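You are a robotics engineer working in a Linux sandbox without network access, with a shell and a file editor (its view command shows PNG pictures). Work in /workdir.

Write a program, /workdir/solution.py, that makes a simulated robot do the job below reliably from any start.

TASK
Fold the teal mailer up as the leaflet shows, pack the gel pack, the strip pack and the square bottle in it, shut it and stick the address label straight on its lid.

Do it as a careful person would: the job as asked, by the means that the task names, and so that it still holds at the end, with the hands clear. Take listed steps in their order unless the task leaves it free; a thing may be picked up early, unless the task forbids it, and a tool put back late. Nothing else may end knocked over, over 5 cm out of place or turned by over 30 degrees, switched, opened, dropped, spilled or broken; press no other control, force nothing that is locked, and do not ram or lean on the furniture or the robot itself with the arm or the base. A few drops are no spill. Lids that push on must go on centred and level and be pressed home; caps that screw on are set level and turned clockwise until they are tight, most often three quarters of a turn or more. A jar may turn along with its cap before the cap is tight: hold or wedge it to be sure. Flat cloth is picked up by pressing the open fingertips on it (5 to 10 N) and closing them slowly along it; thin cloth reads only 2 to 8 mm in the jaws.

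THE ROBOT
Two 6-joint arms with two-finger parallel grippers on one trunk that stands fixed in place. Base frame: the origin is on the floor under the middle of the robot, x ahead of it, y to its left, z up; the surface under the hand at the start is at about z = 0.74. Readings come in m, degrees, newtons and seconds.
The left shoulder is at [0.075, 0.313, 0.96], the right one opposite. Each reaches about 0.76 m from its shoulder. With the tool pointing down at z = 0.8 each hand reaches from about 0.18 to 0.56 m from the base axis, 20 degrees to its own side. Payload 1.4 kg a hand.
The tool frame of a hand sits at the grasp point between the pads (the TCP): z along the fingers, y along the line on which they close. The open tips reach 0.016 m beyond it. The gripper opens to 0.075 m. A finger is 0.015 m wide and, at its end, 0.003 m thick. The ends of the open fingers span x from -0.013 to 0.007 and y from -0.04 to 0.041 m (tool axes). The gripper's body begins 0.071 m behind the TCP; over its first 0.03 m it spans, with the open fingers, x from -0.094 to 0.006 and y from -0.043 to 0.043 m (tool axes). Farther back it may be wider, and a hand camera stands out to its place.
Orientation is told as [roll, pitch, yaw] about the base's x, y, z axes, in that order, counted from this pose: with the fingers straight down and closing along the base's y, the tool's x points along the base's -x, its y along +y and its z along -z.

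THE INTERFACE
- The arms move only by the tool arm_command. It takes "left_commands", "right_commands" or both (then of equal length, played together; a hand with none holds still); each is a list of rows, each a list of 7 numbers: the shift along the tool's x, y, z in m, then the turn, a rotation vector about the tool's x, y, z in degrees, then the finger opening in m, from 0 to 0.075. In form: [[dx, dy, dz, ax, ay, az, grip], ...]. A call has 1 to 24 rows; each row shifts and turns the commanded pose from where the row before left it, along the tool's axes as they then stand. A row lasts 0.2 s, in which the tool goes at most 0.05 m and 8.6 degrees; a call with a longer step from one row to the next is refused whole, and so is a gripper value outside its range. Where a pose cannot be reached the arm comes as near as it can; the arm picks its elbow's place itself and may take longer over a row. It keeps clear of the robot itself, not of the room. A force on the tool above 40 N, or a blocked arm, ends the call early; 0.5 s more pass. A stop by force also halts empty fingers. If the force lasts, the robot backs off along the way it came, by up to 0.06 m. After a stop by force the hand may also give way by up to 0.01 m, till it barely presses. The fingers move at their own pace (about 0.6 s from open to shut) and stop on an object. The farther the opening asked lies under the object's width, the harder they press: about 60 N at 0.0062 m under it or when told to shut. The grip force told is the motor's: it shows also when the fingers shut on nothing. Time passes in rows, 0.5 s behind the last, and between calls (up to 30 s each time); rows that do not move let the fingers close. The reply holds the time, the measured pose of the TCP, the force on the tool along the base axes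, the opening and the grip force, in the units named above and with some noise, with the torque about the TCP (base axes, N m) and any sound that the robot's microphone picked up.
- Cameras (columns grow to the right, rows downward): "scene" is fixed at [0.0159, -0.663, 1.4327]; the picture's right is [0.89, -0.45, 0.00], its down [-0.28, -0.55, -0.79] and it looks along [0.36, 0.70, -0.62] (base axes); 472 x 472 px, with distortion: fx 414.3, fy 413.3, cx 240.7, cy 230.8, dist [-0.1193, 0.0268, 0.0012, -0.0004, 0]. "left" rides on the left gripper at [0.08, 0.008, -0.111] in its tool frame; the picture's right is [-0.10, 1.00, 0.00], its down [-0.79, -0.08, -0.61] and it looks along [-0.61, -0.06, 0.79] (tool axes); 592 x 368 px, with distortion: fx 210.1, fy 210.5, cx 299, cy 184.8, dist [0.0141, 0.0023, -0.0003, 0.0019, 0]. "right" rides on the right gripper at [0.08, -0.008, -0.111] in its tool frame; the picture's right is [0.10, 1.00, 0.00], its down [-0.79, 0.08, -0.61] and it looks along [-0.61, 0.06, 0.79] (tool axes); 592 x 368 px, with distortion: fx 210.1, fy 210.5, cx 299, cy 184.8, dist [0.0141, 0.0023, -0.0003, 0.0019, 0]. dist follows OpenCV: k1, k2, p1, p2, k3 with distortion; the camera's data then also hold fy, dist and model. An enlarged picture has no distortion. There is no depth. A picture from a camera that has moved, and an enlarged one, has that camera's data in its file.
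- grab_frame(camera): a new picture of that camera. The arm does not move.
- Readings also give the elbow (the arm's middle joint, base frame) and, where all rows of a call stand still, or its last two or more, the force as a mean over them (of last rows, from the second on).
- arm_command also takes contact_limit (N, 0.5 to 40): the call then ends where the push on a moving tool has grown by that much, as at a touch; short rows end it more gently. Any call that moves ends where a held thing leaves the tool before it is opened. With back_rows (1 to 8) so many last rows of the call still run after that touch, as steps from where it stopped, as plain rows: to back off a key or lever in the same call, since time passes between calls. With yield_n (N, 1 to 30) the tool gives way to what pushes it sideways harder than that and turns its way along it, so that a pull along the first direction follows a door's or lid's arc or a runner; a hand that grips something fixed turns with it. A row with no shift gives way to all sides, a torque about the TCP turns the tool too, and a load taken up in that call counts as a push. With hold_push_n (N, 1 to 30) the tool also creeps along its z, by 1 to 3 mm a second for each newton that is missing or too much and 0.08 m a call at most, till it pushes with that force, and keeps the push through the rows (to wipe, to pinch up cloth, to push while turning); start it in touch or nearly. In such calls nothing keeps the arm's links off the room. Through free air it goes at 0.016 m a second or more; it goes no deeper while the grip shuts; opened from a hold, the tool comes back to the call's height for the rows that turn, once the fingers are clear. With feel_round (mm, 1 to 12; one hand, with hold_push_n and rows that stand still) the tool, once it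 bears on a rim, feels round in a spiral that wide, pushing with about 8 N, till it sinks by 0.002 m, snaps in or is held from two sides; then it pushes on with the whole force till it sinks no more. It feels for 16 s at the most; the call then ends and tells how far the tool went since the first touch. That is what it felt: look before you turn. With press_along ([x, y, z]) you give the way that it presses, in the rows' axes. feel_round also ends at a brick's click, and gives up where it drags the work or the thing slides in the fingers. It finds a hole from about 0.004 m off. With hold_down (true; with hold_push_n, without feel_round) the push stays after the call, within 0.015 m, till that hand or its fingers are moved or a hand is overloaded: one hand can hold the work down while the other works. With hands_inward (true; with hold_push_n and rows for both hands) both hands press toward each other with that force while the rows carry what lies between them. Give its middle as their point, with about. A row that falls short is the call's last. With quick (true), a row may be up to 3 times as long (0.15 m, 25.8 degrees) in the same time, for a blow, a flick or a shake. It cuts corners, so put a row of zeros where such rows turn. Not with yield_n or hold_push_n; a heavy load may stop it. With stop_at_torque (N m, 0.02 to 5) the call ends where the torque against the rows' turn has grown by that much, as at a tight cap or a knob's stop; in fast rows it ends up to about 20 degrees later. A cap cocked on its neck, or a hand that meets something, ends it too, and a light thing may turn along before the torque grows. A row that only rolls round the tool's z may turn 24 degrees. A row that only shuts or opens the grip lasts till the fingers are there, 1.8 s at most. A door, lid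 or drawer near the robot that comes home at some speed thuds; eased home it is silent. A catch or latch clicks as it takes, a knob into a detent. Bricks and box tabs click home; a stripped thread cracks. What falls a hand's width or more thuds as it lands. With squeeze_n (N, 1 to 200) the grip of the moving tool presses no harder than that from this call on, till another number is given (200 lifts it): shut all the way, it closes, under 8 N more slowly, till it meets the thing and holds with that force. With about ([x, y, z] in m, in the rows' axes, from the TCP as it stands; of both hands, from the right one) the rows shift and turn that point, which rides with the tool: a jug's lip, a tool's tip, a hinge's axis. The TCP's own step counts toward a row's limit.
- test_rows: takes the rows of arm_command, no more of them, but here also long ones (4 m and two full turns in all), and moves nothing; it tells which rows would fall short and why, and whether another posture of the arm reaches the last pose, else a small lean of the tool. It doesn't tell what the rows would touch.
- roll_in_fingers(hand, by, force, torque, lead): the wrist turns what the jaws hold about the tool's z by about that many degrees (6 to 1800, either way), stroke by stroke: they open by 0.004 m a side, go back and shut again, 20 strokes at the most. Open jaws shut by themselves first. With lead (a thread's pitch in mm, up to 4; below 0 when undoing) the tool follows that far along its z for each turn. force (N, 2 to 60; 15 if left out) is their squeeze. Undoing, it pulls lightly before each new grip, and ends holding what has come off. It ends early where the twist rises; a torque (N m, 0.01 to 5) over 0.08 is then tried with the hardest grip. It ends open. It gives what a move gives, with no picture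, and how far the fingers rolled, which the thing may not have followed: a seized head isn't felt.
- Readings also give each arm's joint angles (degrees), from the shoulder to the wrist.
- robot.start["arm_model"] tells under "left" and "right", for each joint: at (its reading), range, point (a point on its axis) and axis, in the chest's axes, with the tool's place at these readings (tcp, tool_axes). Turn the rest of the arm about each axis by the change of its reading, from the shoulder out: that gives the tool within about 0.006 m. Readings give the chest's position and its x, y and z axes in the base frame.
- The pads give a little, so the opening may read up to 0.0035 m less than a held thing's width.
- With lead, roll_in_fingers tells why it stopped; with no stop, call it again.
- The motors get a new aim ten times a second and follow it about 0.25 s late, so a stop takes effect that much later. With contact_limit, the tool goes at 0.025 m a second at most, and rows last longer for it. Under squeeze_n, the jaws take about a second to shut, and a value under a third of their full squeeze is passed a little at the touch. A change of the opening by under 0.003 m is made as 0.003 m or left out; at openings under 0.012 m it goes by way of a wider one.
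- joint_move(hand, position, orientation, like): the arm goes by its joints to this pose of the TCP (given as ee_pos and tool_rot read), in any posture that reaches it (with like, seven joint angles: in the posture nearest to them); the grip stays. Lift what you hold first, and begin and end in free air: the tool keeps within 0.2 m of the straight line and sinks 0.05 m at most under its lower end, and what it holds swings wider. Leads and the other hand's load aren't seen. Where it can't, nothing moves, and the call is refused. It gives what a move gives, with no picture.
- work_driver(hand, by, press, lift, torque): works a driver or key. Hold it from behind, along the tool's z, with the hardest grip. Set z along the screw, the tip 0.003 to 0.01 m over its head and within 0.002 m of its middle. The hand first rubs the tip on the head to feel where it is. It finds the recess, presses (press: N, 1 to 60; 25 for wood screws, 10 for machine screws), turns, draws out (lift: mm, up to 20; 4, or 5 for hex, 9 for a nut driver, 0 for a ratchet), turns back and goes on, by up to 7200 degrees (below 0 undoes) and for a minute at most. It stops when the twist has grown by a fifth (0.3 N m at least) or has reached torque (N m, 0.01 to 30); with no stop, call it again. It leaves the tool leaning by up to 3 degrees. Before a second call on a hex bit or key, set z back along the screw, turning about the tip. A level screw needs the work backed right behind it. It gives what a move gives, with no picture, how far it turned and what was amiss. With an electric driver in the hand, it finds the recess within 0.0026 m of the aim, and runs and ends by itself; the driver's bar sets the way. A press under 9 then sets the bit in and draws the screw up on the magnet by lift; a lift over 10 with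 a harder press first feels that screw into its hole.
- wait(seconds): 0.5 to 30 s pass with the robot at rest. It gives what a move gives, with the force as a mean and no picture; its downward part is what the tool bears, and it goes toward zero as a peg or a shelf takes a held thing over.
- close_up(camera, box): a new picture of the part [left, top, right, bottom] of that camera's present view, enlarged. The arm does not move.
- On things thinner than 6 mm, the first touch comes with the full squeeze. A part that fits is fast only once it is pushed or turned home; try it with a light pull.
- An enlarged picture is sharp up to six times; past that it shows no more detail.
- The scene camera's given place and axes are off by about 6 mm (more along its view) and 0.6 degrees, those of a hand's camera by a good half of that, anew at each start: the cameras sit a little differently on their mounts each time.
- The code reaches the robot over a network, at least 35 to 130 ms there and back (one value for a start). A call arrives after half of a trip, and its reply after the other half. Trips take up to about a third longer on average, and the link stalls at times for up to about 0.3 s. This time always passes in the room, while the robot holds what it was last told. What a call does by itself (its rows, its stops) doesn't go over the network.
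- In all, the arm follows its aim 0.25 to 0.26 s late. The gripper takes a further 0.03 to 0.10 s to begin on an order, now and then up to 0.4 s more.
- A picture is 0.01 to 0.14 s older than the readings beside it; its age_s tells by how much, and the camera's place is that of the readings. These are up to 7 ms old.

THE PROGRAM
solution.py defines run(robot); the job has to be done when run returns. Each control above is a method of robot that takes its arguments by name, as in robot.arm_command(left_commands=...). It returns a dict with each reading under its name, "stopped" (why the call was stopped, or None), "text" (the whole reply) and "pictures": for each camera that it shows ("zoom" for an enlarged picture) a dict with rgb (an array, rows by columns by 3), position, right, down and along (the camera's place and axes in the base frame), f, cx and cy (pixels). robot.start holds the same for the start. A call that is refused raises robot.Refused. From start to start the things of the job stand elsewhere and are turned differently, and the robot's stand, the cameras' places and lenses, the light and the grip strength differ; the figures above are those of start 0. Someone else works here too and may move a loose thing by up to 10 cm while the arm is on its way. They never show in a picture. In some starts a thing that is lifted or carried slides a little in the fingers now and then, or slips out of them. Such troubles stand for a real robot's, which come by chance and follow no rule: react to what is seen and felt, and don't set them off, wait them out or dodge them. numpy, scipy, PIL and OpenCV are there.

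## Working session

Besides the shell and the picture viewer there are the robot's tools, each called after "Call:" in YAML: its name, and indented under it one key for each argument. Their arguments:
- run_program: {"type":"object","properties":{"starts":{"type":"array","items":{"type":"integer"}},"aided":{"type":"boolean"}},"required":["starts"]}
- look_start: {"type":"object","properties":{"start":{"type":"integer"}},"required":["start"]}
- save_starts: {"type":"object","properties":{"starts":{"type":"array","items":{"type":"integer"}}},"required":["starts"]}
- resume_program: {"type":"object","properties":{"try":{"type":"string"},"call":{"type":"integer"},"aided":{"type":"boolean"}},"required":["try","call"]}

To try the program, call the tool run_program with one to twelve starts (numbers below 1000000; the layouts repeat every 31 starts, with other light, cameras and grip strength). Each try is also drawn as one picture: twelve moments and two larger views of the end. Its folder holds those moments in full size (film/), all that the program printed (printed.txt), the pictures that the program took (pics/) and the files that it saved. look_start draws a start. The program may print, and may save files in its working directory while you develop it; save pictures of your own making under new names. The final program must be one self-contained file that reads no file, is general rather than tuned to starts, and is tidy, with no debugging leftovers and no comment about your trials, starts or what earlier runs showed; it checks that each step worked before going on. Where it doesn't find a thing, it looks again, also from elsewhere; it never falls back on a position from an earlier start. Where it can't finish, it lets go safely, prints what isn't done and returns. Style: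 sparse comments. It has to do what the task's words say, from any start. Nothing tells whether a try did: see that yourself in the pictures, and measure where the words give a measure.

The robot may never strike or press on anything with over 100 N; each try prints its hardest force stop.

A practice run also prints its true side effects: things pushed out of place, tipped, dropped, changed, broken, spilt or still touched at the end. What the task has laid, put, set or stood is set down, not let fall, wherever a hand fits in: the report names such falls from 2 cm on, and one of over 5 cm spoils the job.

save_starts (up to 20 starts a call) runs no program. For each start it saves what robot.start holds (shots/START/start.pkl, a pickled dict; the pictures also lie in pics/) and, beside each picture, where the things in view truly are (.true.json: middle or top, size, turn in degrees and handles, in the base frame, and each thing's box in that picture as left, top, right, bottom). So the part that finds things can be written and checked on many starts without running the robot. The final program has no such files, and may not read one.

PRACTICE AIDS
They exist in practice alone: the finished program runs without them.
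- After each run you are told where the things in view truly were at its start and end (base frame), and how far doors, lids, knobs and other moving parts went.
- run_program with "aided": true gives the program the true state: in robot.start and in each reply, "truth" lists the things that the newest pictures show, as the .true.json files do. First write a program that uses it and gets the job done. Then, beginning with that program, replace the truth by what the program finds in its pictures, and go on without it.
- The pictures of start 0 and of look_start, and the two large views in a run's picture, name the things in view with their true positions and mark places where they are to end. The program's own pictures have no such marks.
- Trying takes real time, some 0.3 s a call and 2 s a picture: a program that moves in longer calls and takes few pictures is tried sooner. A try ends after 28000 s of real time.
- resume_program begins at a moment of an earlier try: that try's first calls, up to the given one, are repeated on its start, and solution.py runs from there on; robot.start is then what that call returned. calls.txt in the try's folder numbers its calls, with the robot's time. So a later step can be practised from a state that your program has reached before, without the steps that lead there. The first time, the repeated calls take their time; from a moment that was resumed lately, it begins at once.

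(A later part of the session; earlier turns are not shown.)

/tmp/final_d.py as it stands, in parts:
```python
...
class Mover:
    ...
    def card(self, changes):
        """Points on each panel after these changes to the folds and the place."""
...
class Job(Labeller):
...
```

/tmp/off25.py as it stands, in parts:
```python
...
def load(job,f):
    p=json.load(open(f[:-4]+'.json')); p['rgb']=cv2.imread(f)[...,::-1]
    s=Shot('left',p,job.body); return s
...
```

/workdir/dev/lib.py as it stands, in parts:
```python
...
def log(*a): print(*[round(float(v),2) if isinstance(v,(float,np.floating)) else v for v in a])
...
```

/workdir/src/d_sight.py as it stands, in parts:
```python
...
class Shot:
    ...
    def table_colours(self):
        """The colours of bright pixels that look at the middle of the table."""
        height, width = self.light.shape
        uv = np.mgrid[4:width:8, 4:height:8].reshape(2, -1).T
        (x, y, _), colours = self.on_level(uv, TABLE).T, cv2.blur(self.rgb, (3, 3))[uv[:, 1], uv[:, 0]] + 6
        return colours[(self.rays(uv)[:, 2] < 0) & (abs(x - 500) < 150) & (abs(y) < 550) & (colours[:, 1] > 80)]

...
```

```bash
cd /workdir && cat dev/lib.py dev/devtools.py exp/e71.py /tmp/t1.py /tmp/t2.py; diff src/d_things.py /tmp/src_d/d_things.py
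```

```text
import glob,pickle,sys
exec(''.join(open(f).read() for f in sorted(glob.glob('/workdir/src/*.py'))))
np.set_printoptions(precision=1,suppress=True,linewidth=200)
def offline(path):
    d=pickle.load(open(path,'rb'));st=pickle.load(open('/workdir/shots/0/start.pkl','rb'))
    job=Job(type('R',(),dict(start=st)))
    vars(job).update({k: Pinch(*v[1:]) if isinstance(v, tuple) and v[:1] == ('Pinch',) else v for k, v in d['job'].items()}); vars(job.left).update(d['left']); vars(job.right).update(d['right'])
    job.sight.mount=d['mount'];job.sight.keep(d['x'],d['P']);return job
def log(*a): print(*[round(float(v),2) if isinstance(v,(float,np.floating)) else v for v in a])
def blank(x=450,y=0,yaw=-90,folds={}):
    job=Job(type('R',(),dict(start=pickle.load(open('/workdir/shots/0/start.pkl','rb')))))
    job.sight.expect_place(flat(x,y,yaw),1)
    for k,v in folds.items(): job.sight.expect(k,v,1)
    for a in (job.left,job.right): a.restart(job.rest_pose(a));a.read=a.wanted;a.grip=0
    return job
def layout(k):
    """A dry job on a layout, from the truth."""
    things,places,edge,place=pickle.load(open('/workdir/dev/maps.pkl','rb'))[k]
    job=blank(*place[:2,3],bearing(place[:,0])); job.things,job.places,job.edge=things,places,edge
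    return job
def load_shots(path):
    d=pickle.load(open(path,'rb')); job=blank(); job.sight.mount=d['mount']; job.sight.keep(d['x'],d['P']); out=[]
    for s in d['shots']:
        shot=Shot(s['camera'],{**s['picture'],'rgb':cv2.imdecode(s['picture']['rgb'],1)},job.body); shot.hands=s['hands']; shot.T=s['T']; out.append(shot)
    return job,out,d['truth']
def paint(shot,*masks):
    im=np.ascontiguousarray(shot.rgb[...,::-1]).astype('u1')
    for m,c in zip(masks,((0,0,255),(0,255,0),(255,0,0),(0,255,255))):
        cv2.drawContours(im,cv2.findContours(np.asarray(m).astype('u1'),cv2.RETR_LIST,cv2.CHAIN_APPROX_NONE)[0],-1,c,1)
    return im
def sheet(ims,cols,scale=1,out='/workdir/pics/m.png'):
    ims=[cv2.resize(i,None,fx=scale,fy=scale,interpolation=cv2.INTER_AREA if scale<1 else cv2.INTER_CUBIC) for i in ims]
    h,w=max(i.shape[0] for i in ims),max(i.shape[1] for i in ims)
    ims=[np.pad(i,((0,h-i.shape[0]),(0,w-i.shape[1]),(0,0))) for i in ims]
    while len(ims)%cols: ims.append(ims[0]*0)
    cv2.imwrite(out,np.vstack([np.hstack(ims[i:i+cols]) for i in range(0,len(ims),cols)]))
def off(*a): return ''
def final_shots(folder, numbers):
    """Shots from the pictures of a run of the final build."""
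    import json
    job=blank(); out=[]
    for n in numbers:
        f=glob.glob(f'{folder}/pics/{n:03d}_*.json')[0]; cam=f.split('_')[-1][:-5]
        pic={**json.load(open(f)),'rgb':cv2.imread(f[:-4]+'png')[...,::-1]}
        shot=Shot(cam,pic,job.body)
        if cam!='scene':
            shot.hands={cam:(shot.given@inv(job.sight.mount[cam]),0)}
        out.append(shot)
    return job,out
import pickle, time, traceback
np.set_printoptions(precision=1, suppress=True, linewidth=200)
_LOG = open('log.txt', 'w')
class Spy:
    def __init__(self, robot):
        self.r = robot; self.start = robot.start; self.Refused = robot.Refused; self.n = 0; self.base = 0; self.truth = {}; self.last = robot.start
        self.take(robot.start)
    def take(self, r):
        self.fresh = {t['name']: t for t in r.get('truth', [])}
        self.truth.update(self.fresh)
    def __getattr__(self, name):
        def call(**k):
            self.n += 1
            r = getattr(self.r, name)(**k)
            self.take(r)
            if 'clock' in r: self.last = r
            odd = [l for l in r['text'].split('\n') if not l.startswith(('left_', 'right_', 'chest', 'clock', 'right joints', 'left joints')) and 'times; it has' not in l and 'stops so far' not in l and l.strip()]
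            if (odd or r['stopped']) and name not in ('grab_frame',): log('   !', name, (r['stopped'] or '')[:70], [o[:150] for o in odd if not o.startswith('stopped')])
            return r
        return call
SPY = None
def log(*a):
    a = [round(float(v), 2) if isinstance(v, (float, np.floating)) else v for v in a]
    print(f'[{SPY.n}]' if SPY else '', *a, file=_LOG, flush=True)
SHORT = {'teal mailer ' + k: v for k, v in {'front wall': 'front', 'back wall': 'back', 'lid': 'lid', 'tuck flap': 'flap'}.items()}
for _s, _n in ((1, 'right'), (-1, 'left')):
    for _k, _v in {'front ear': 'front ear', 'back ear': 'back ear', 'lid wing': 'wing', 'outer wall': 'outer', 'wall top': 'top', 'inner wall': 'inner'}.items():
        SHORT[f'teal mailer {_n} {_k}'] = (_v, _s)
def nm(n): return n if isinstance(n, str) else {'front ear': 'fe', 'back ear': 'be', 'wing': 'w', 'outer': 'o', 'top': 't', 'inner': 'i'}[n[0]] + 'LR'[n[1] > 0]
def true_folds(fresh=True): return {SHORT[k]: t['now'] for k, t in (SPY.fresh if fresh else SPY.truth).items() if k in SHORT}
def truth_line():
    m = SPY.truth.get('teal mailer')
    if not m: return ''
    return f"{m['centre']} {m['yaw']} t{m['tilt']} " + ' '.join(f'{nm(k)}={v:.0f}' for k, v in true_folds().items() if abs(v) > .5)
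def state(job, arm):
    B = inv(job.sight.place)
    return f"{arm.name[0]} at {apply(B, arm.at[:3, 3])} goal {apply(B, arm.goal[:3, 3])} F {B[:3, :3] @ arm.force} w {arm.width:.1f}"
def snap(job, tag, cams=('scene',), focus=None, arm=None):
    got = {}
    for cam in cams:
        if cam == 'scene':
            c, r = focus or ((0, 40, 40), 170)
            shot = job.sight.zoom('scene', apply(job.sight.place, vec(*c) + r * np.vstack([np.eye(3), -np.eye(3)]) * (1, 1, .6)), 0)
        else: shot = job.sight.shoot(cam)
        got.update(SPY.fresh)
        im = np.ascontiguousarray(shot.rgb[..., ::-1]).astype('u1')
        if cam != 'scene': im = np.ascontiguousarray(im[::-1, ::-1])
        cv2.imwrite(f's{SPY.n:03d}_{tag}.jpg', im)
    SPY.fresh = got
    log(tag, truth_line(), '|', state(job, arm) if arm else '')
def save(job, tag):
    d = {k: v for k, v in vars(job).items() if k not in ('robot', 'body', 'left', 'right', 'sight', 'cards', 'finder')}
    d = {k: ('Pinch', v.name, v.flip, v.along, v.radius, v.slant) if isinstance(v, Pinch) else v for k, v in d.items()}
    pickle.dump(dict(n=SPY.n + SPY.base, job=d, finder=(job.finder.free, job.finder.tints), left=vars(job.left), right=vars(job.right), x=job.sight.x, P=job.sight.P, mount=job.sight.mount,
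                     pictures={c: {**p, 'rgb': np.asarray(p['rgb']).shape} for c, p in SPY.start['pictures'].items()}), open(f'state_{tag}.pkl', 'wb'))
    log('SAVED', tag)
def restore(blob):
    import base64
    r = SPY.wait(seconds=0.5)
    d = min((pickle.loads(base64.b64decode(b)) for b in blob), key=lambda d: sum(np.linalg.norm(Arm(n, r).read[:3, 3] - d[n]['read'][:3, 3]) for n in SIDE))
    SPY.base = d['n']
    SPY.start = {**r, 'pictures': {c: {**p, 'rgb': np.zeros(p['rgb'], 'u1')} for c, p in d['pictures'].items()}}
    job = Job(SPY)
    vars(job).update({k: Pinch(*v[1:]) if isinstance(v, tuple) and v[:1] == ('Pinch',) else v for k, v in d['job'].items()}); vars(job.left).update(d['left']); vars(job.right).update(d['right'])
    job.finder.free, job.finder.tints = d.get('finder', (True, {}))
    job.sight.mount = d['mount']; job.sight.keep(d['x'], d['P']); job.body.note(r)
    return job
def run(robot):
    global SPY
    SPY = Spy(robot); t0 = time.time()
    try:
        experiment(restore(BLOB) if BLOB else Job(SPY))
    except Exception:
        log(traceback.format_exc()); print('EXC')
    log('real', time.time() - t0, 'cpu', time.process_time())
import os
START = int(os.getcwd().split('start')[-1]) if 'start' in os.getcwd() else 0
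def ang(*names): f = true_folds(); return ','.join(f'{f[n]:.0f}' if n in f else '?' for n in names)
def tf(name): return true_folds(False).get(name, 0)
def sync(job, place=True, cam='scene'):
    """take the folds (and the place if it has moved) from the truth"""
    for k, v in true_folds(False).items(): job.sight.expect(k, v, 3)
    m = SPY.truth['teal mailer']; T = flat(m['centre'][0] * 1000, m['centre'][1] * 1000, m['yaw'])
    d = inv(job.sight.place) @ T
    if np.linalg.norm(d[:2, 3]) > 4 or abs(bearing(d[:, 0])) > 1.6: job.sight.expect_place(T, 3); log('moved', d[:2, 3], bearing(d[:, 0]))
def wrench(job, arm):
    q = inverse(arm.side, arm.read)[0]; given = inverse(arm.side, arm.sent)[0] - q
    tau = (given - FRICTION * arm.slack) * STIFFNESS
    W = np.array([rotvec(forward(arm.side, q + d) @ inv(forward(arm.side, q))) for d in np.eye(6) / 100]) * 100
    s = np.linalg.lstsq(np.c_[levers(arm.side, q), W * 100] / (STIFFNESS * FRICTION)[:, None], tau / (STIFFNESS * FRICTION), rcond=0.02)[0]
    B = job.sight.place[:3, :3].T
    return f"F{B @ s[:3]} M{(B @ s[3:] * 10).round()}cNm ft{(B @ SPY.last[arm.name + '_ft_torque'] * 100).round()} dR{B @ rotvec(arm.goal @ inv(arm.at))} dp{B @ (arm.goal - arm.at)[:3, 3]} w{arm.width:.1f}"
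def look(job, cam, spread=6):
    S = job.sight; shot = S.shoot(cam); old = S.place
    for k, v in true_folds(False).items(): S.expect(k, v, 2)
    S.expect_place(S.place, spread); r = S.fit([shot], (14, 10, 6, 4, 3)); d = inv(old) @ S.place
    log('look', cam, r, d[:3, 3], bearing(d[:, 0]))
def true_things(job, edge):
    job.edge = edge
    for n, size in (('gel pack', (90, 48, 17)), ('strip pack', (85, 36, 17)), ('square bottle', (85, 30, 30))):
        t = SPY.truth.get(n)
        if t: job.things[n] = solid(pose(np.array(t['centre']) * 1000, turn(Z * t['yaw'])), size)
    t = SPY.truth['address label']; T = pose(np.array(t['centre']) * 1000, turn(Z * t['yaw']))
    job.things['feeder'] = solid(T @ pose((0, 25, -37)), (120, 143, 75), 15)
def err(job):
    if 'teal mailer' not in SPY.truth: return ''
    m = SPY.truth['teal mailer']; d = inv(flat(m['centre'][0] * 1000, m['centre'][1] * 1000, m['yaw'])) @ job.sight.place
    f = job.sight.folds
    return f"err {d[:3, 3]} {bearing(d[:, 0]):.1f} " + ' '.join(f'{nm(k)}={v:.0f}({f[k] - v:+.0f})' for k, v in true_folds(False).items() if abs(v) > 3 or abs(f[k] - v) > 3)
def why(job, scenes):
    out = []; R = job.room(scenes); k = 0
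    for i, scene in enumerate(scenes):
        parts = job.obstacles({k: v for aim in scene.values() for k, v in aim.folds.items()})
        for arm, aim in scene.items():
            for c in np.nonzero(R[k] < job.ROOM * 0.6)[0]:
                what = ['reach', 'table', 'trunk', 'casing', 'finger', 'arms'][c]
                me = Posture(arm.side, aim.T, aim.grip)
                if c == 3: what += ':' + min((g, nm(n) if n in PANELS else str(n), w) for n, p in parts.items() for g, w in ((hand_gaps(aim.T, aim.grip, p)[0], ''), (me.link_gap(p), '*')))[1]
                if c == 4: what += ':' + min((hand_gaps(aim.T, aim.grip, p)[1], nm(n) if n in PANELS else str(n)) for n, p in parts.items() if n not in aim.touch)[1]
                if c == 0: what += str(inverse(arm.side, aim.T)[0].round())
                out.append(f'{i}{arm.name[0]}.{what}={R[k, c]:.0f}')
            k += 1
    return ' '.join(out[:8])
def off(name, place):
    t = SPY.truth.get(name)
    if place is None or not t: return ''
    return f"at {place[:3, 3] - Z * TABLE} off {place[:2, 3] - np.array(t['centre'][:2]) * 1000} {wrap(bearing(place[:, 0]) - t['yaw'], 360 if name == LABEL else 180):.1f}"
def keep_shots(job, tag, shots):
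    out = [dict(camera=s.camera, picture={**s.picture, 'rgb': cv2.imencode('.png', np.asarray(s.picture['rgb']))[1]}, hands=s.hands, T=s.T) for s in shots]
    pickle.dump(dict(shots=out, truth=dict(SPY.truth), x=job.sight.x, P=job.sight.P, mount=job.sight.mount), open(f'shots_{SPY.n:03d}_{tag}.pkl', 'wb'))
def label_truth(job):
    t, m = SPY.fresh.get('address label'), SPY.truth.get('teal mailer lid')
    if not t: return 'no label'
    b = SPY.truth['teal mailer']
    return f"TRUE label {t['centre']} {t['yaw']} t{t['tilt']} {t['foot_top_z']} lid {m['centre']} {m.get('yaw')} {m['now']} box {b['centre']} {b['yaw']}"
def tab(job, arm, s, tag):
    job.sight.shoot(arm.name); f = true_folds(False); o, t, i = (f.get((n, s), 0) for n in ('outer', 'top', 'inner'))
    B = inv(job.sight.place); T = sided(s, B @ arm.at)
    log('tab', tag, f'o{o:.1f} t{t:.1f} i{i:.1f} x{98.3 + 58 * cos(o) + 6.7 * cos(o + t) + 57 * cos(o + t + i):.2f}', 'at', T[:3, 3], f'roll {np.degrees(np.arcsin(T[0, 2])):.1f}', 'F', B[:3, :3] @ arm.force * (s, 1, 1), f'w{arm.width:.1f}', 'tilt', SPY.truth['teal mailer']['tilt'], job.body.clicks)
def in_box():
    m = SPY.truth['teal mailer']; B = inv(flat(m['centre'][0] * 1000, m['centre'][1] * 1000, m['yaw']))
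    return ' '.join(f"{n[:3]}{apply(B, np.array(t['centre']) * 1000).round()}{wrap(t['yaw'] - m['yaw'], 90):.0f}" for n, t in SPY.fresh.items() if n in SLOTS)
#END
def experiment(job):
    job.survey(); job.make_room(); job.fold_front()
exec(open('/workdir/dev/lib.py').read())
import json
rows=[]
for f in sorted(glob.glob('/workdir/shots/*/start.pkl')):
    st=pickle.load(open(f,'rb')); job=blank()
    for cam,pic in st['pictures'].items():
        shot=Shot(cam,pic,job.body); rgb=cv2.blur(shot.rgb,(3,3))+6
        uv=np.mgrid[4:rgb.shape[1]:8,4:rgb.shape[0]:8].reshape(2,-1).T
        (x,y,_),(r,g,b)=shot.on_level(uv,TABLE).T,rgb[uv[:,1],uv[:,0]].T
        m=(shot.rays(uv)[:,2]<0)&(abs(x-500)<150)&(abs(y)<550)&(g>80)&(g<1.25*r)
        t=np.median(np.c_[r,g,b][m],0); rows.append((t[0]/t[2],t[1]/t[2],t[1],m.sum(),f.split('/')[3],cam))
rows.sort()
for r in rows[:8]+rows[-4:]: print(np.round(r[:3],2).tolist(),r[3:])
a=np.array([r[:2] for r in rows]); print(len(a),np.log(a).mean(0)*100,np.log(a).std(0)*100)
exec(open('/workdir/dev/lib.py').read())
job,shots=final_shots('/workdir/runs/151_start1048',(2,3,5,6,9,10,11))
job.sight.expect_place(flat(461,-190,-86),1)
for s in shots: job.finder.sort_pixels(s)
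print(job.finder.tints)
bare=job.finder.bare_table(shots)
job.map_table(shots)
im=np.full((700,800,3),255,'u1')
b=cv2.resize(bare.astype('u1')*60,None,fx=4,fy=4,interpolation=0)[::-1,::-1][250:950,:800]
im-=b[...,None]
for k,c in zip(job.things,((0,0,0),(200,0,200),(255,0,0),(0,200,200),(0,150,0),(100,100,100),(0,0,255))):
    for p in job.things[k]: cv2.circle(im,(int(750-p[1]),int(850-p[0])),1,c,-1)
cv2.circle(im,(750-448,850-426),8,(0,0,0),1)
sheet([im,np.vstack([paint(shots[k],shots[k].kinds['table']) for k in (0,2)])],2)
54,56c54,57
<         rgb, colours, gain = cv2.blur(shot.rgb, (3, 3)) + 6, shot.table_colours(), self.sight.gains[shot.camera]
<         r, g, b = (colours * gain).T
<         bare = (r > 1.1 * b) & (b > 0.55 * r)
---
>         rgb = cv2.blur(shot.rgb, (3, 3)) + 6
>         uv = np.mgrid[4:rgb.shape[1]:8, 4:rgb.shape[0]:8].reshape(2, -1).T
>         (x, y, _), (r, g, b) = shot.on_level(uv, TABLE).T, rgb[uv[:, 1], uv[:, 0]].T
>         bare = (shot.rays(uv)[:, 2] < 0) & (abs(x - 500) < 150) & (abs(y) < 550) & (r > 1.1 * b) & (b > 0.55 * r) & (g > 80)
58,59c59,60
<             self.tints[shot.camera] = np.median(colours[bare], 0)
<         r, g, b = cv2.split(np.log(rgb / self.tints.get(shot.camera, TABLE_COLOUR / gain)).astype('f4'))
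---
>             self.tints[shot.camera] = np.median(np.c_[r, g, b][bare], 0)
>         r, g, b = cv2.split(np.log(rgb / self.tints.get(shot.camera, (190, 175, 150))).astype('f4'))
```

```bash
cd /workdir && cat > /tmp/t3.py <<'EOF'
exec(open('/workdir/dev/lib.py').read())
rows=[]
for f in sorted(glob.glob('/workdir/shots/*/start.pkl')):
    st=pickle.load(open(f,'rb')); job=Job(type('R',(),dict(start=st)))
    for cam,pic in st['pictures'].items():
        gain=job.sight.gains[cam]
        shot=Shot(cam,pic,job.body,gain); old=Shot(cam,pic,job.body)
        c=shot.table_colours(); r,g,b=(c*gain).T
        bare=(r>1.1*b)&(b>0.55*r)
        rows.append((np.log(gain[0]/gain[2]),*gain,len(c),bare.mean(),shot.card.sum()/max(1,old.card.sum()),old.card.sum(),f.split('/')[3],cam))
rows.sort()
np.set_printoptions(precision=2)
for r in rows[:8]+rows[-8:]: print(np.array(r[:8]),r[8:])
print('least bare'); 
for r in sorted(rows,key=lambda r:r[5])[:8]: print(np.array(r[:8]),r[8:])
print('least colours'); 
for r in sorted(rows,key=lambda r:r[4])[:4]: print(np.array(r[:8]),r[8:])
print('card change'); rr=sorted([r for r in rows if r[7]>500],key=lambda r:r[6])
for r in rr[:6]+rr[-6:]: print(np.array(r[:8]),r[8:])
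a=np.array([r[1:4] for r in rows]); print(len(a),a.mean(0),a.std(0))
EOF
python3 /tmp/t3.py
```

```text
[   -0.41     0.78     1.       1.17   806.       0.68     1.07 32846.  ] ('2015', 'left')
[   -0.28     0.86     1.       1.13  1010.       0.61     1.04 23831.  ] ('2025', 'left')
[   -0.18     0.94     1.       1.13   499.       0.6      1.03 16507.  ] ('22', 'left')
[   -0.18     0.91     1.       1.08   821.       0.62     1.03 23160.  ] ('16', 'left')
[   -0.17     0.93     1.       1.1    752.       0.61     1.03 18542.  ] ('2038', 'scene')
[   -0.15     0.95     1.       1.1    770.       0.71     1.01 18770.  ] ('2038', 'right')
[   -0.14     0.93     1.       1.07   598.       0.56     1.03 14557.  ] ('12', 'scene')
[   -0.12     0.94     1.       1.06   554.       0.55     1.03 10877.  ] ('2025', 'scene')
[    0.12     1.04     1.       0.92   558.       0.61     0.98 13562.  ] ('2043', 'scene')
[    0.13     1.07     1.       0.94   504.       0.43     0.97 19339.  ] ('2021', 'right')
[    0.13     1.04     1.       0.91   801.       0.63     1.   18628.  ] ('2043', 'right')
[    0.14     1.09     1.       0.95  1049.       0.58     0.96 26127.  ] ('2058', 'right')
[    0.14     1.07     1.       0.93   837.       0.55     0.98 27229.  ] ('2010', 'right')
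[    0.16     1.07     1.       0.91   438.       0.6      0.97 16537.  ] ('2006', 'left')
[    0.17     1.11     1.       0.94   754.       0.68     0.93 18019.  ] ('2000', 'left')
[    0.19     1.14     1.       0.95   929.       0.57     0.97 42352.  ] ('1041', 'right')
least bare
[    0.01     1.01     1.       1.     686.       0.39     0.99 14829.  ] ('2016', 'scene')
[    0.13     1.07     1.       0.94   504.       0.43     0.97 19339.  ] ('2021', 'right')
[   -0.03     0.97     1.       1.     483.       0.44     1.01 18947.  ] ('2052', 'right')
[    0.01     1.01     1.       1.     594.       0.44     0.99 17093.  ] ('2016', 'right')
[  -0.08    0.98    1.      1.05  417.      0.45    1.01 9357.  ] ('4', 'scene')
[   -0.04     0.99     1.       1.03   651.       0.46     1.01 18434.  ] ('2024', 'scene')
[    0.04     1.01     1.       0.98   374.       0.46     0.99 13113.  ] ('2044', 'left')
[    0.07     1.07     1.       1.     561.       0.46     0.94 26978.  ] ('4', 'right')
least colours
[  -0.03    0.99    1.      1.02  156.      0.67    1.01 2830.  ] ('2018', 'scene')
[   0.01    1.      1.      0.99  158.      0.6     1.   3796.  ] ('2034', 'scene')
[   0.04    0.99    1.      0.95  237.      0.48    1.01 6670.  ] ('26', 'scene')
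[  -0.06    0.99    1.      1.05  247.      0.62    1.01 6328.  ] ('2008', 'scene')
card change
[    0.11     1.1      1.       0.98   735.       0.61     0.88 22303.  ] ('2001', 'scene')
[    0.11     1.07     1.       0.96   564.       0.76     0.91 10874.  ] ('2032', 'scene')
[    0.17     1.11     1.       0.94   754.       0.68     0.93 18019.  ] ('2000', 'left')
[    0.07     1.07     1.       1.     561.       0.46     0.94 26978.  ] ('4', 'right')
[    0.08     1.06     1.       0.98   495.       0.65     0.95 12357.  ] ('2058', 'left')
[    0.09     1.05     1.       0.96   730.       0.63     0.95 21886.  ] ('17', 'scene')
[   -0.18     0.94     1.       1.13   499.       0.6      1.03 16507.  ] ('22', 'left')
[   -0.14     0.93     1.       1.07   598.       0.56     1.03 14557.  ] ('12', 'scene')
[  -0.09    0.96    1.      1.05  288.      0.72    1.03 6472.  ] ('16', 'scene')
[   -0.1      0.93     1.       1.03   496.       0.65     1.03 11091.  ] ('2027', 'left')
[   -0.28     0.86     1.       1.13  1010.       0.61     1.04 23831.  ] ('2025', 'left')
[   -0.41     0.78     1.       1.17   806.       0.68     1.07 32846.  ] ('2015', 'left')
273 [1. 1. 1.] [0.04 0.   0.04]
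```

```bash
cd /workdir && grep -n "gains\|\.light\|\.teal\|\.rgb\|\.card\b\|\.vote" src/f_fold.py src/g_lid.py src/j_label.py src/h_pack.py | head -30; cat dev/dry.py; cat dev/dryall.sh; cat exp/e60.py
```

```text
src/f_fold.py:69:            shots = [sight.zoom('scene', np.vstack(list(self.card({}).values())), 8 + moved / 2)]
src/f_fold.py:89:        """Goes through the stops against a crease, each time with as much more effort as the last step lacked.
src/f_fold.py:104:        """Goes through the stops against a crease, with as much push as it takes to get to each.
src/f_fold.py:316:        shots = [self.sight.zoom('scene', np.vstack(list(self.card(scenes[1][left].folds).values())), 30),
src/f_fold.py:320:        self.things['shown'] = np.vstack(list(self.card(taking.folds).values()))
src/j_label.py:25:    core, near = (np.zeros(shot.light.shape, 'u1') for _ in range(2))
src/j_label.py:32:    bright = cv2.blur(shot.light, (3, 3)) > 0.8 * np.percentile(shot.light[white & (core > 0)], 70)
src/j_label.py:110:        mask = filled(morph(shot.card + shot.label > 0, cv2.MORPH_CLOSE, 13))
src/j_label.py:149:            return np.corrcoef([sample(shot.light, shot.project(points)) for shot in shots])[0, 1]
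"""dry.py exp/eN.py state.pkl : runs an experiment with a perfect fake robot"""
import sys,time,traceback
exec(open('/workdir/dev/lib.py').read())
job=offline(sys.argv[2]) if sys.argv[2].endswith("pkl") else layout(int(sys.argv[2])) if sys.argv[2].isdigit() else blank(*eval(sys.argv[2]))
class Fake:
    start=job.robot.start; Refused=RuntimeError; t=0; truth={}; n=0; last=start
    def arm_command(self,**k): Fake.t+=.6+.2*len(k.get('left_commands') or k.get('right_commands')); return dict(stopped=None,text='')
    def wait(self,seconds): Fake.t+=seconds
    def joint_move(self,**k): return dict(stopped=None,text='')
    def grab_frame(self,camera): return self.start
    def close_up(self,camera,box): return dict(pictures=dict(zoom=self.start['pictures'][camera]))
SPY=job.robot=job.body.robot=job.sight.robot=Fake()
WIDTH=[4]
Packer.spot=lambda s,n:True
Folder.has_hold=lambda s,h:True
Packer.shows_inside=lambda s,n:True
Packer.holds=lambda s,n:s.left.grip<8
Packer.slid_in_hand=lambda s,n,f:0
Labeller.box_in=lambda s,shot:(s.sight.place,1)
_la=[85]
Labeller.lid_angle=lambda s,shots:_la.pop(0) if _la else 95
Labeller.label_in=lambda s,shots,T,spread:(T,apply(T,drooping(LABEL_CORNERS,12*(spread[6]>2),0)))
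_find=Mover.find
Mover.find=lambda s,n,shots,near=None:True
def _sort(s,shot): shot.kinds={'white':shot.card>2}; shot.masked=shot.card*0
Finder.sort_pixels=_sort
_pry=Folder.pry_front
def _p(s,*a):
    WIDTH[0]=70; _pry(s,*a); WIDTH[0]=4
Folder.pry_front=_p
def _note(self,r):
    self.clicks+=1
    for a in (self.left,self.right): a.read=a.wanted; a.width=a.grip if a.grip>8 else WIDTH[0]
    return r
Body.note=_note
Sight.fit=lambda self,*a,**k:1
Shot.overlap=lambda self,place,folds:-abs(folds["front"]-52)+(folds.get(("outer",1),0)+folds.get(("outer",-1),0))/1000
_move=Body.move
def _mv(self,paths,*aa,**k):
    if '-v' in sys.argv:
        n=max(map(len,paths.values()))
        sc=[{a:(lambda m:m if isinstance(m,Aim) else Aim(m))(p[min(i,len(p)-1)]) for a,p in paths.items()} for i in range(n)]
        for s in sc:
            for a,m in s.items():
                if m.grip is None: s[a]=Aim(m.T,a.grip,m.push,m.folds)
        print('   move',sys._getframe(1).f_back.f_lineno,[a.name for a in paths],job.room(sc).min(0).round())
    return _move(self,paths,*aa,**k)
Body.move=_mv
exec('def why'+open('/workdir/dev/devtools.py').read().split('def why')[1].split('#END')[0])
exec('def nm'+open('/workdir/dev/devtools.py').read().split('def nm')[1].split('\n')[0])
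START=0;tf=lambda n:0;Mover.survey=lambda s:None
snap=lambda *a,**k:None
label_truth=keep_shots=off=err=truth_line=state=wrench=ang=lambda *a,**k:''
def true_things(job,edge): job.edge=edge
tab=lambda *a:None;in_box=lambda:''
def save(job,tag):
    d={k:('Pinch',v.name,v.flip,v.along,v.radius,v.slant) if isinstance(v,Pinch) else v for k,v in vars(job).items() if k not in ('robot','body','left','right','sight','cards','finder')}
    pickle.dump(dict(n=0,job=d,left=vars(job.left),right=vars(job.right),x=job.sight.x,P=job.sight.P,mount=job.sight.mount),open(f'/tmp/dry_{tag}.pkl','wb'))
_log=log
def log(*a):
    if a[0] not in ('follow','look','box','lid','pry','picked','down','packed','steer','pinch','clicks','front taken',''): _log(*a)
exec(open(sys.argv[1]).read())
t0=time.time()
try: experiment(job)
finally: print('robot time',round(Fake.t),'cpu',round(time.time()-t0,1))
#!/bin/bash
# usage: dryall.sh exp threshold [layouts]
cd /workdir; e=$1; th=$2; shift; shift
export OMP_NUM_THREADS=1 OPENBLAS_NUM_THREADS=1
echo ${@:-$(seq 0 30)} | tr ' ' '\n' | xargs -P2 -I{} sh -c "python3 dev/dry.py $e {} > /tmp/dry_{}.txt 2>&1"
for k in ${@:-$(seq 0 30)}; do python3 - $k $th <<'P'
import sys,re
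k,th=sys.argv[1],float(sys.argv[2]); L=open(f'/tmp/dry_{k}.txt').read().split('\n'); out=[]
for l in L:
    m=re.match(r'plan (\w+) \[(.*?)\] \[.*?\] ([\d.]+) ?(.*)',l)
    if m and float(m[3])>th: m[1]=="moving" and float(m[3])>20 or out.append(f"{m[1]}[{' '.join(m[2].replace('.','').split())}] {m[3]} {m[4]}")
    elif l.startswith('route') and float(l.split()[2])>3*th: out.append(re.sub(' +',' ',l))
    elif re.match(r'\w*(Failure|Error|Stopped)',l): out.append('!! '+l)
print(k,'|'.join(out)[:600], '' if any('!!' in o for o in out) else L[-2][11:])
P
done
def experiment(job):
    job.work()
```

```bash
cd /workdir && rm -f pics/m.png && python3 /tmp/t2.py && grep -n "" runs/151_start1048/calls.txt | sed -n 20,60p | cut -c1-160
```

```text
{'left': array([165.4, 159.6, 138.8], dtype=float32), 'right': array([183.3, 172.4, 145.8], dtype=float32), 'scene': array([167.4, 163.6, 143.2], dtype=float32)}
edge 300.0 125
find gel pack 0.91 
find strip pack 0.78 
find square bottle 0.91 
find address label 0.92 
20:20 26.1 s arm_command
21:21 28.3 s arm_command
22:22 28.4 s close_up
23:23 28.5 s grab_frame
24:24 31.5 s arm_command
25:25 31.6 s grab_frame
26:26 34.5 s arm_command
27:27 34.6 s grab_frame
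28:28 37.8 s arm_command
29:29 37.9 s grab_frame
30:30 42.0 s arm_command
31:31 51.6 s arm_command
32:32 51.7 s grab_frame
33:33 53.7 s arm_command
34:34 54.9 s arm_command
35:35 57.2 s arm_command
36:36 58.5 s arm_command
37:37 63.9 s arm_command
38:38 64.9 s arm_command
39:39 66.1 s arm_command
40:40 67.3 s arm_command
41:41 68.7 s arm_command
42:42 70.6 s arm_command
43:43 74.4 s arm_command
44:44 77.0 s wait
45:45 77.1 s grab_frame
46:46 79.0 s arm_command
47:47 80.1 s arm_command
48:48 82.5 s arm_command
49:49 83.7 s arm_command
50:50 87.9 s arm_command
51:51 89.2 s arm_command
52:52 90.3 s arm_command
53:53 91.7 s arm_command
54:54 93.5 s arm_command
55:55 105.4 s arm_command
56:56 108.0 s wait
57:57 108.1 s grab_frame
58:58 110.1 s arm_command
59:59 111.3 s arm_command
60:60 113.8 s arm_command
```

View /workdir/pics/m.png

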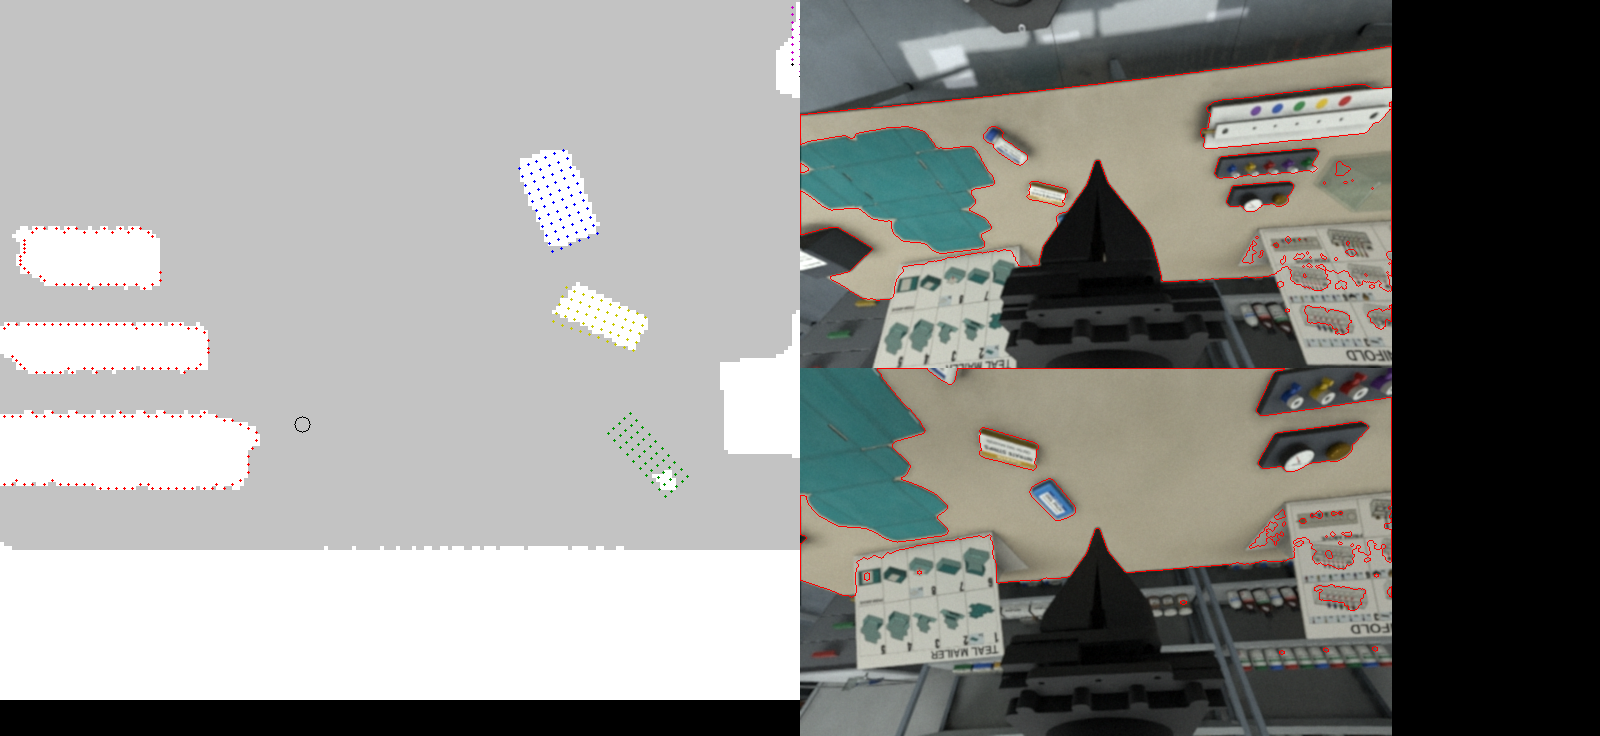

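```bash
cd /workdir && sed -n 1,260p src/f_fold.py
```

```text
# ---------------------------------------------------------------- folding

def family(name):
    """A panel and all that hangs on it."""
    return [name] + [n for child in CREASES if PANELS[child][0] == name for n in family(child)]


def side_parts(s):
    return family(('outer', s)) + [('front ear', s), ('back ear', s)]


class Pinch:
    """Where the fingertips hold a panel: this far along its crease and from it, slanting toward the crease's end."""

    def __init__(self, name, flip, along, radius, slant):
        _, at, out, _ = PANELS[name]
        side = abs(np.cross(out, Z))
        z = -out * cos(slant) - side * sin(slant)
        self.name, self.flip, self.along, self.radius, self.slant = name, flip, along, radius, slant
        double = name[0] == 'outer'
        self.local = pose(at + side * along + out * radius + double * 3.3 * Z, np.c_[np.cross(flip * Z, z), flip * Z, z])
        self.touch = side_parts(name[1]) if double else family(name)

    def aim(self, place, folds, grip=0, press=0, back=0):
        T = backed(place @ frames(folds)[self.name] @ self.local, back)
        return Aim(T, grip, -Z * press, {**folds, 'place': place}, () if grip else self.touch)

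    def seen(self, sight, T):
        """The pinch that a hand at T really has."""
        parent, at, out, _ = PANELS[self.name]
        side = abs(np.cross(out, Z))
        T = inv(sight.place @ frames(sight.folds)[parent]) @ T
        p = T[:3, 3] - at
        return Pinch(self.name, self.flip, p @ side, np.hypot(p @ out, p[2]), -np.degrees(np.arcsin(T[:3, 2] @ side)))


def tipped(place, angle):
    """The mailer tipped up about its front crease."""
    return place @ about(vec(0, -54, 0), X * angle)


class Folder(Mover):
    EAR_STANCES = {-1: (28, 0, 160, 0, 150), 1: (38, 0, 180, 0, 145)}
    # The inner fingertip's x and z, the hand's roll and opening, and the folds of the outer wall and the rest.
    ROLL = np.array([(234, 12, 38, 0, 0, 0), (194, 11, 42, 0, 11, 12), (188, 30, 42, 0, 20, 16), (164, 50, 36, 0, 35, 25),
                     (130, 70, 32, 42, 58, 25), (98, 81, 29, 68, 88, 20), (73, 78, 26, 66, 90, 60),
                     (52, 68, 20, 62, 90, 85), (54, 48, 12, 55, 90, 110), (62, 30, 4, 44, 90, 135),
                     (70, 19, 0, 35, 90, 150), (87, 38, 0, 16, 90, 178)], float)
    ROLL_AGAIN = np.vstack([ROLL[:4], [(130, 84, 38, 75, 50, 115), (95, 84, 38, 75, 60, 115), (66, 82, 38, 62, 80, 115),
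                                       (57, 76, 34, 53, 90, 115), (57, 50, 16, 46, 90, 120)], ROLL[9:]])
    grip, misfit = None, np.eye(4)

    def arm_at(self, s):
        return self.right if s > 0 else self.left

    def covering(self, shots):
        """The place, roughly, at which the mailer best covers the teal in the pictures."""
        place, folds = self.sight.place, self.sight.folds
        offset = climb(lambda d: sum(shot.overlap(place @ flat(*d * (6, 6, 3), 0), folds) for shot in shots), 3, (4, 2, 1))
        return place @ flat(*offset * (6, 6, 3), 0)

    def look(self, *arms, moved=0):
        """Fits the mailer to new pictures; searches for it where it doesn't lie as expected."""
        sight, best = self.sight, (-1,)
        if moved:
            sight.expect_place(sight.place, moved)
        before = sight.x.copy(), sight.P.copy()
        for _ in range(3):
            shots = [sight.zoom('scene', np.vstack(list(self.card({}).values())), 8 + moved / 2)]
            shots += [sight.shoot(arm.name) for arm in arms]
            share = sight.fit(shots, [r for r in (30, 24, 18) if r < 2 * moved] + [14, 10, 6, 4, 3])
            best = max(best, (share, sight.x.copy(), sight.P.copy()), key=lambda fit: fit[0])
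            place = self.covering(shots)
            change = inv(sight.place) @ place
            log('look', share, change[:2, 3], err(self))
            if np.linalg.norm([*change[:2, 3], 2 * bearing(change[:, 0])]) < (17.9 if share > 0.4 else 5):
                break
            sight.keep(*before)
            sight.expect_place(place, 12)
            moved = max(moved, 12)
        sight.keep(*best[1:])
        return best[0]

    def let_go(self, arm, width=36, back=45):
        self.go(arm, Aim(arm.goal, arm.grip), Aim(arm.goal, width), rest=2)
        self.go(arm, in_reach(arm, backed(arm.goal, back)))

    def follow(self, arm, aim_at, stops, effort, most):
        """Goes through the stops against a crease, each time with as much more effort as the last step lacked.

        The aims' pushes are those for each newton of effort along the way.
        """
        for stop in stops:
            aim = aim_at(stop)
            ahead = unit((aim.T - aim_at(stop - 1).T)[:3, 3])
            aim.push *= effort
            self.go(arm, aim, speed=90)
            lag = (arm.goal - arm.at)[:3, 3] @ ahead
            effort = float(np.clip(effort + 0.9 * arm.stiffness(ahead) * lag, 0.5, most))
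            if stop == stops[-1]: log('follow', stop, lag, effort, state(self, arm))
        return effort

    def steer(self, arm, aim_at, stops, effort, most, sure=True):
        """Goes through the stops against a crease, with as much push as it takes to get to each.

        The aims' pushes give the way in which the effort is expected.
        """
        aside = np.zeros(3)
        for stop in stops:
            for attempt in range(7):
                aim = aim_at(stop)
                ahead = unit(aim.push)
                aim.push = ahead * effort + aside
                self.go(arm, aim, speed=70)
                lag = (aim_at(stop).T - arm.at)[:3, 3]
                more, behind = 0.8 * arm.push_for(lag), lag @ ahead
                effort = float(np.clip(effort + more @ ahead + 0.3 * attempt * (behind > 3), 0, most))
                aside += more - ahead * (more @ ahead)
                aside *= min(1, most / 2 / (np.linalg.norm(aside) + 1e-9))
                if behind < 3.5 and np.linalg.norm(lag - behind * ahead) < 4:
                    break
            log('steer', stop, attempt, self.sight.place[:3, :3].T @ lag, effort, self.sight.place[:3, :3].T @ aside)
            if behind > 7 and sure:
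                raise Failure('a crease does not give')
            aside /= 2
        return effort

    def pry_pose(self, flip, x, pitch, roll, shift=0, rise=0):
        """Open fingers, one tip at the front wall's edge and one on the floor; a roll below 0 lifts the second."""
        R = turn(X * -roll) @ turn(Y * pitch) @ turn(Z * 90 * (1 - flip)) @ DOWN
        across = turn(X * -roll) @ Y * 37.5
        edge = vec(x, shift - 111.3, rise)
        return self.sight.place @ pose(edge + (across if roll < -2.3 else vec(0, 75, 3) - across), R)

    def pry_front(self, clear=245):
        """Catches the front wall's edge with one fingertip and levers it up about the other, which holds the floor down.

        An edge that lies short of the clear distance from the robot is only pushed away.
        """
        def prying(side, flip, half, x, pitch, roll):
            stages = [((-8, -10), 2)] if cramped > 15 else [((0,), 20), ((roll,), 20)]
            return [{self.arm_at(side): Aim(self.pry_pose(flip, half * x, pitch, *where), 75, -Z * press, touch=family('front'))}
                    for where, press in [((-8, -10, 35), 0)] + stages]

        cramped = clear - apply(self.sight.place, Y * -111)[0]
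        side, flip, half, x, pitch, most = self.plan(prying, (45, 0, 28), (22, 22, 8), SIGNS[3], strict=cramped <= 15)
        arm = self.arm_at(side)

        def at(*where):
            return self.pry_pose(flip, half * x, pitch, *where)

        def pressing(roll, grip, drive=6, press=25, share=1.0):
            T = about(apply(level, Y * flip * 37.5), self.way(-X) * (roll + 2.3)) @ level
            return Aim(T, grip, self.way((0, drive, -press)), twist=np.cross(T[:3, 1] * flip * 39, -Z * press * share))

        def gone():
            return (arm.at - at(-8))[:3, 3] @ self.way(Y)

        self.travel(arm, Aim(at(-8, -10, 35), 75), rest=1)
        self.look(arm, moved=6)
        self.go(arm, at(-8, -10, 10), Aim(at(-8, -10), 75, -Z * 2), Aim(at(-8, 7), 75, self.way((0, 1, -2))), speed=30, rest=1)
        for height in (1, 2.2):
            # A tip that sticks on the table, or catches on its edge, is eased back and brought up to the card in the air.
            if gone() < -2:
                log('stalled', gone(), (arm.at - at(-8))[2, 3])
                self.go(arm, Aim(at(-8, gone() - 2), 75, -Z * 2), at(-8, -14, 8), at(-8, -12, height), at(-8, 8, height),
                        speed=30, rest=1)
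                log('level', gone(), (arm.at - at(-8))[2, 3])
        if cramped > 15:
            self.go(arm, Aim(at(-8, cramped + 10), 75, self.way((0, 1, -2))), at(-8, cramped, 40), speed=40)
            self.sight.expect_place(self.sight.place @ pose(Y * (cramped + 8)), 1)
            return self.look(arm, moved=16)
        shift = gone()
        log('edge met', 0, 0, shift)
        self.go(arm, Aim(at(-2.3, shift), 75, self.way((0, 1.5, -16))), speed=30, rest=2)
        level, reached = arm.at, 0
        self.go(arm, pressing(-2.3, 75, share=0.9), rest=1)
        self.go(arm, pressing(-2.3, 0, share=0.9), rest=3, squeeze_n=11)
        for roll, press in ((3, 25), (8, 24), (14, 22), (20, 22), (most, 22)):
            if self.go(arm, pressing(roll, 0, press=press), spin=20, again=0)['stopped'] or arm.width < 50:
                break
            reached = roll
        log('pry', reached, arm.width)
        self.go(arm, Aim(pressing(reached, 0).T, 75, -Z * 12), rest=3, squeeze_n=200)
        self.go(arm, pressing(reached, 0).T, at(0, -5, 45))
        front = self.sight.folds['front']
        self.sight.expect('front', max(front, 0.5 * (front + 1.2 * reached - 8)), 5)
        self.sight.expect_place(self.sight.place @ pose(Y * max(0, shift)), 1)
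        self.look(arm, moved=8)

    def front_aims(self, flip, along, slant):
        """Steep open fingers come down before the raised front wall, move on till its edge touches them, and shut."""
        place, front = self.sight.place, self.sight.folds['front']
        steep = max(front, min(front + 35, 65))
        depth = min(27, (57.3 * sin(front) - 5 * cos(steep) - 6 * abs(sin(slant))) / sin(steep))
        pinch = Pinch('front', flip, along, 57.3 - depth, slant)
        shut = shifted(pinch.aim(place, {'front': steep}).T,
                       57.3 * self.way((0, cos(steep) - cos(front), sin(front) - sin(steep))))
        wide = shifted(shut, 17 * self.way((0, sin(steep), cos(steep))))
        before = shifted(wide, self.way(-Y) * 12)
        return pinch, steep, [Aim(T, grip, touch=family('front')) for T, grip in (
            (backed(before, 45), 38), (before, 38), (shifted(wide, self.way(Y) * 3), 38), (shut, 0))]

    def take_front(self, arm, *stance):
        pinch, steep, aims = self.front_aims(*stance)
        self.travel(arm, aims[0])
        self.go(arm, *aims[1:], speed=50, rest=3)
        self.go(arm, pinch.aim(self.sight.place, {'front': steep}, press=6), speed=50, rest=2)
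        log('front taken', steep, pinch.radius, arm.width)
        if not 1 < arm.width < 4.5:
            self.let_go(arm)
            return None
        return pinch, steep

    def carrying(self, pinch, there, angles, press, count):
        """Aims that slide the mailer to a place while the front wall's fold goes from one angle to another."""
        return [pinch.aim(blend(self.sight.place, there, t), {'front': np.interp(t, (0, 1), angles)}, press=press)
                for t in np.linspace(0, 1, count)]

    def cranking(self, flip, along, slant, *there):
        pinch = Pinch('front', flip, along, 33, slant)
        aims = [pinch.aim(flat(*there), {'front': front}, press=press) for front, press in ((60, 0), (100, 8), (156, 16))]
        aims[-1].T = shifted(aims[-1].T, Z * 12)
        return [{self.left: aim} for aim in aims]

    def bring_front(self, goal):
        """Takes the front wall with either hand, bends it up and slides the mailer toward this place."""
        def bringing(side, flip, half, along, slant, *there):
            pinch, steep, aims = self.front_aims(flip, half * along, slant)
            aims = aims[:3:2] + self.carrying(pinch, flat(*there), (steep, 90), 7, 4) + [pinch.aim(flat(*there), {'front': 62})]
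            return [{self.arm_at(side): aim} for aim in aims]

        side, flip, half, along, slant, *there = self.plan(bringing, (42, 0, *goal), (20, 25, 60, 120, 70), SIGNS[3], 4)
        arm, there = self.arm_at(side), flat(*there)
        taken = self.take_front(arm, flip, half * along, slant)
        if taken:
            pinch, steep = taken
            self.go(arm, *self.carrying(pinch, there, (steep, 90), 7, 9), speed=100, rest=1)
            self.go(arm, *[pinch.aim(there, {'front': a}, press=4) for a in (75, 62)])
            self.let_go(arm)
            self.sight.expect_place(there, 6)
            self.sight.expect('front', 50, 8)
        self.park(arm)
        self.look(self.left, self.right, moved=14)

    def crank_front(self):
        """Folds the front wall so far over that it springs back to upright."""
        arm = self.left

        def cranking(flip, along, slant, *there):
            taking = [{arm: aim} for aim in self.front_aims(flip, along, slant)[2][:3:2]]
            return taking + self.cranking(flip, along, slant, *there)

        start = self.sight.place
        flip, along, slant, *there = self.plan(cranking, (-38, -8, *start[:2, 3], bearing(start[:, 0])), (18, 15, 50, 60, 25),
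                                               SIGNS[1], 4)
        taken, there = self.take_front(arm, flip, along, slant), flat(*there)
        if taken:
            pinch, steep = taken
            self.go(arm, *self.carrying(pinch, there, (steep, 70), 3, 4), rest=1)
```

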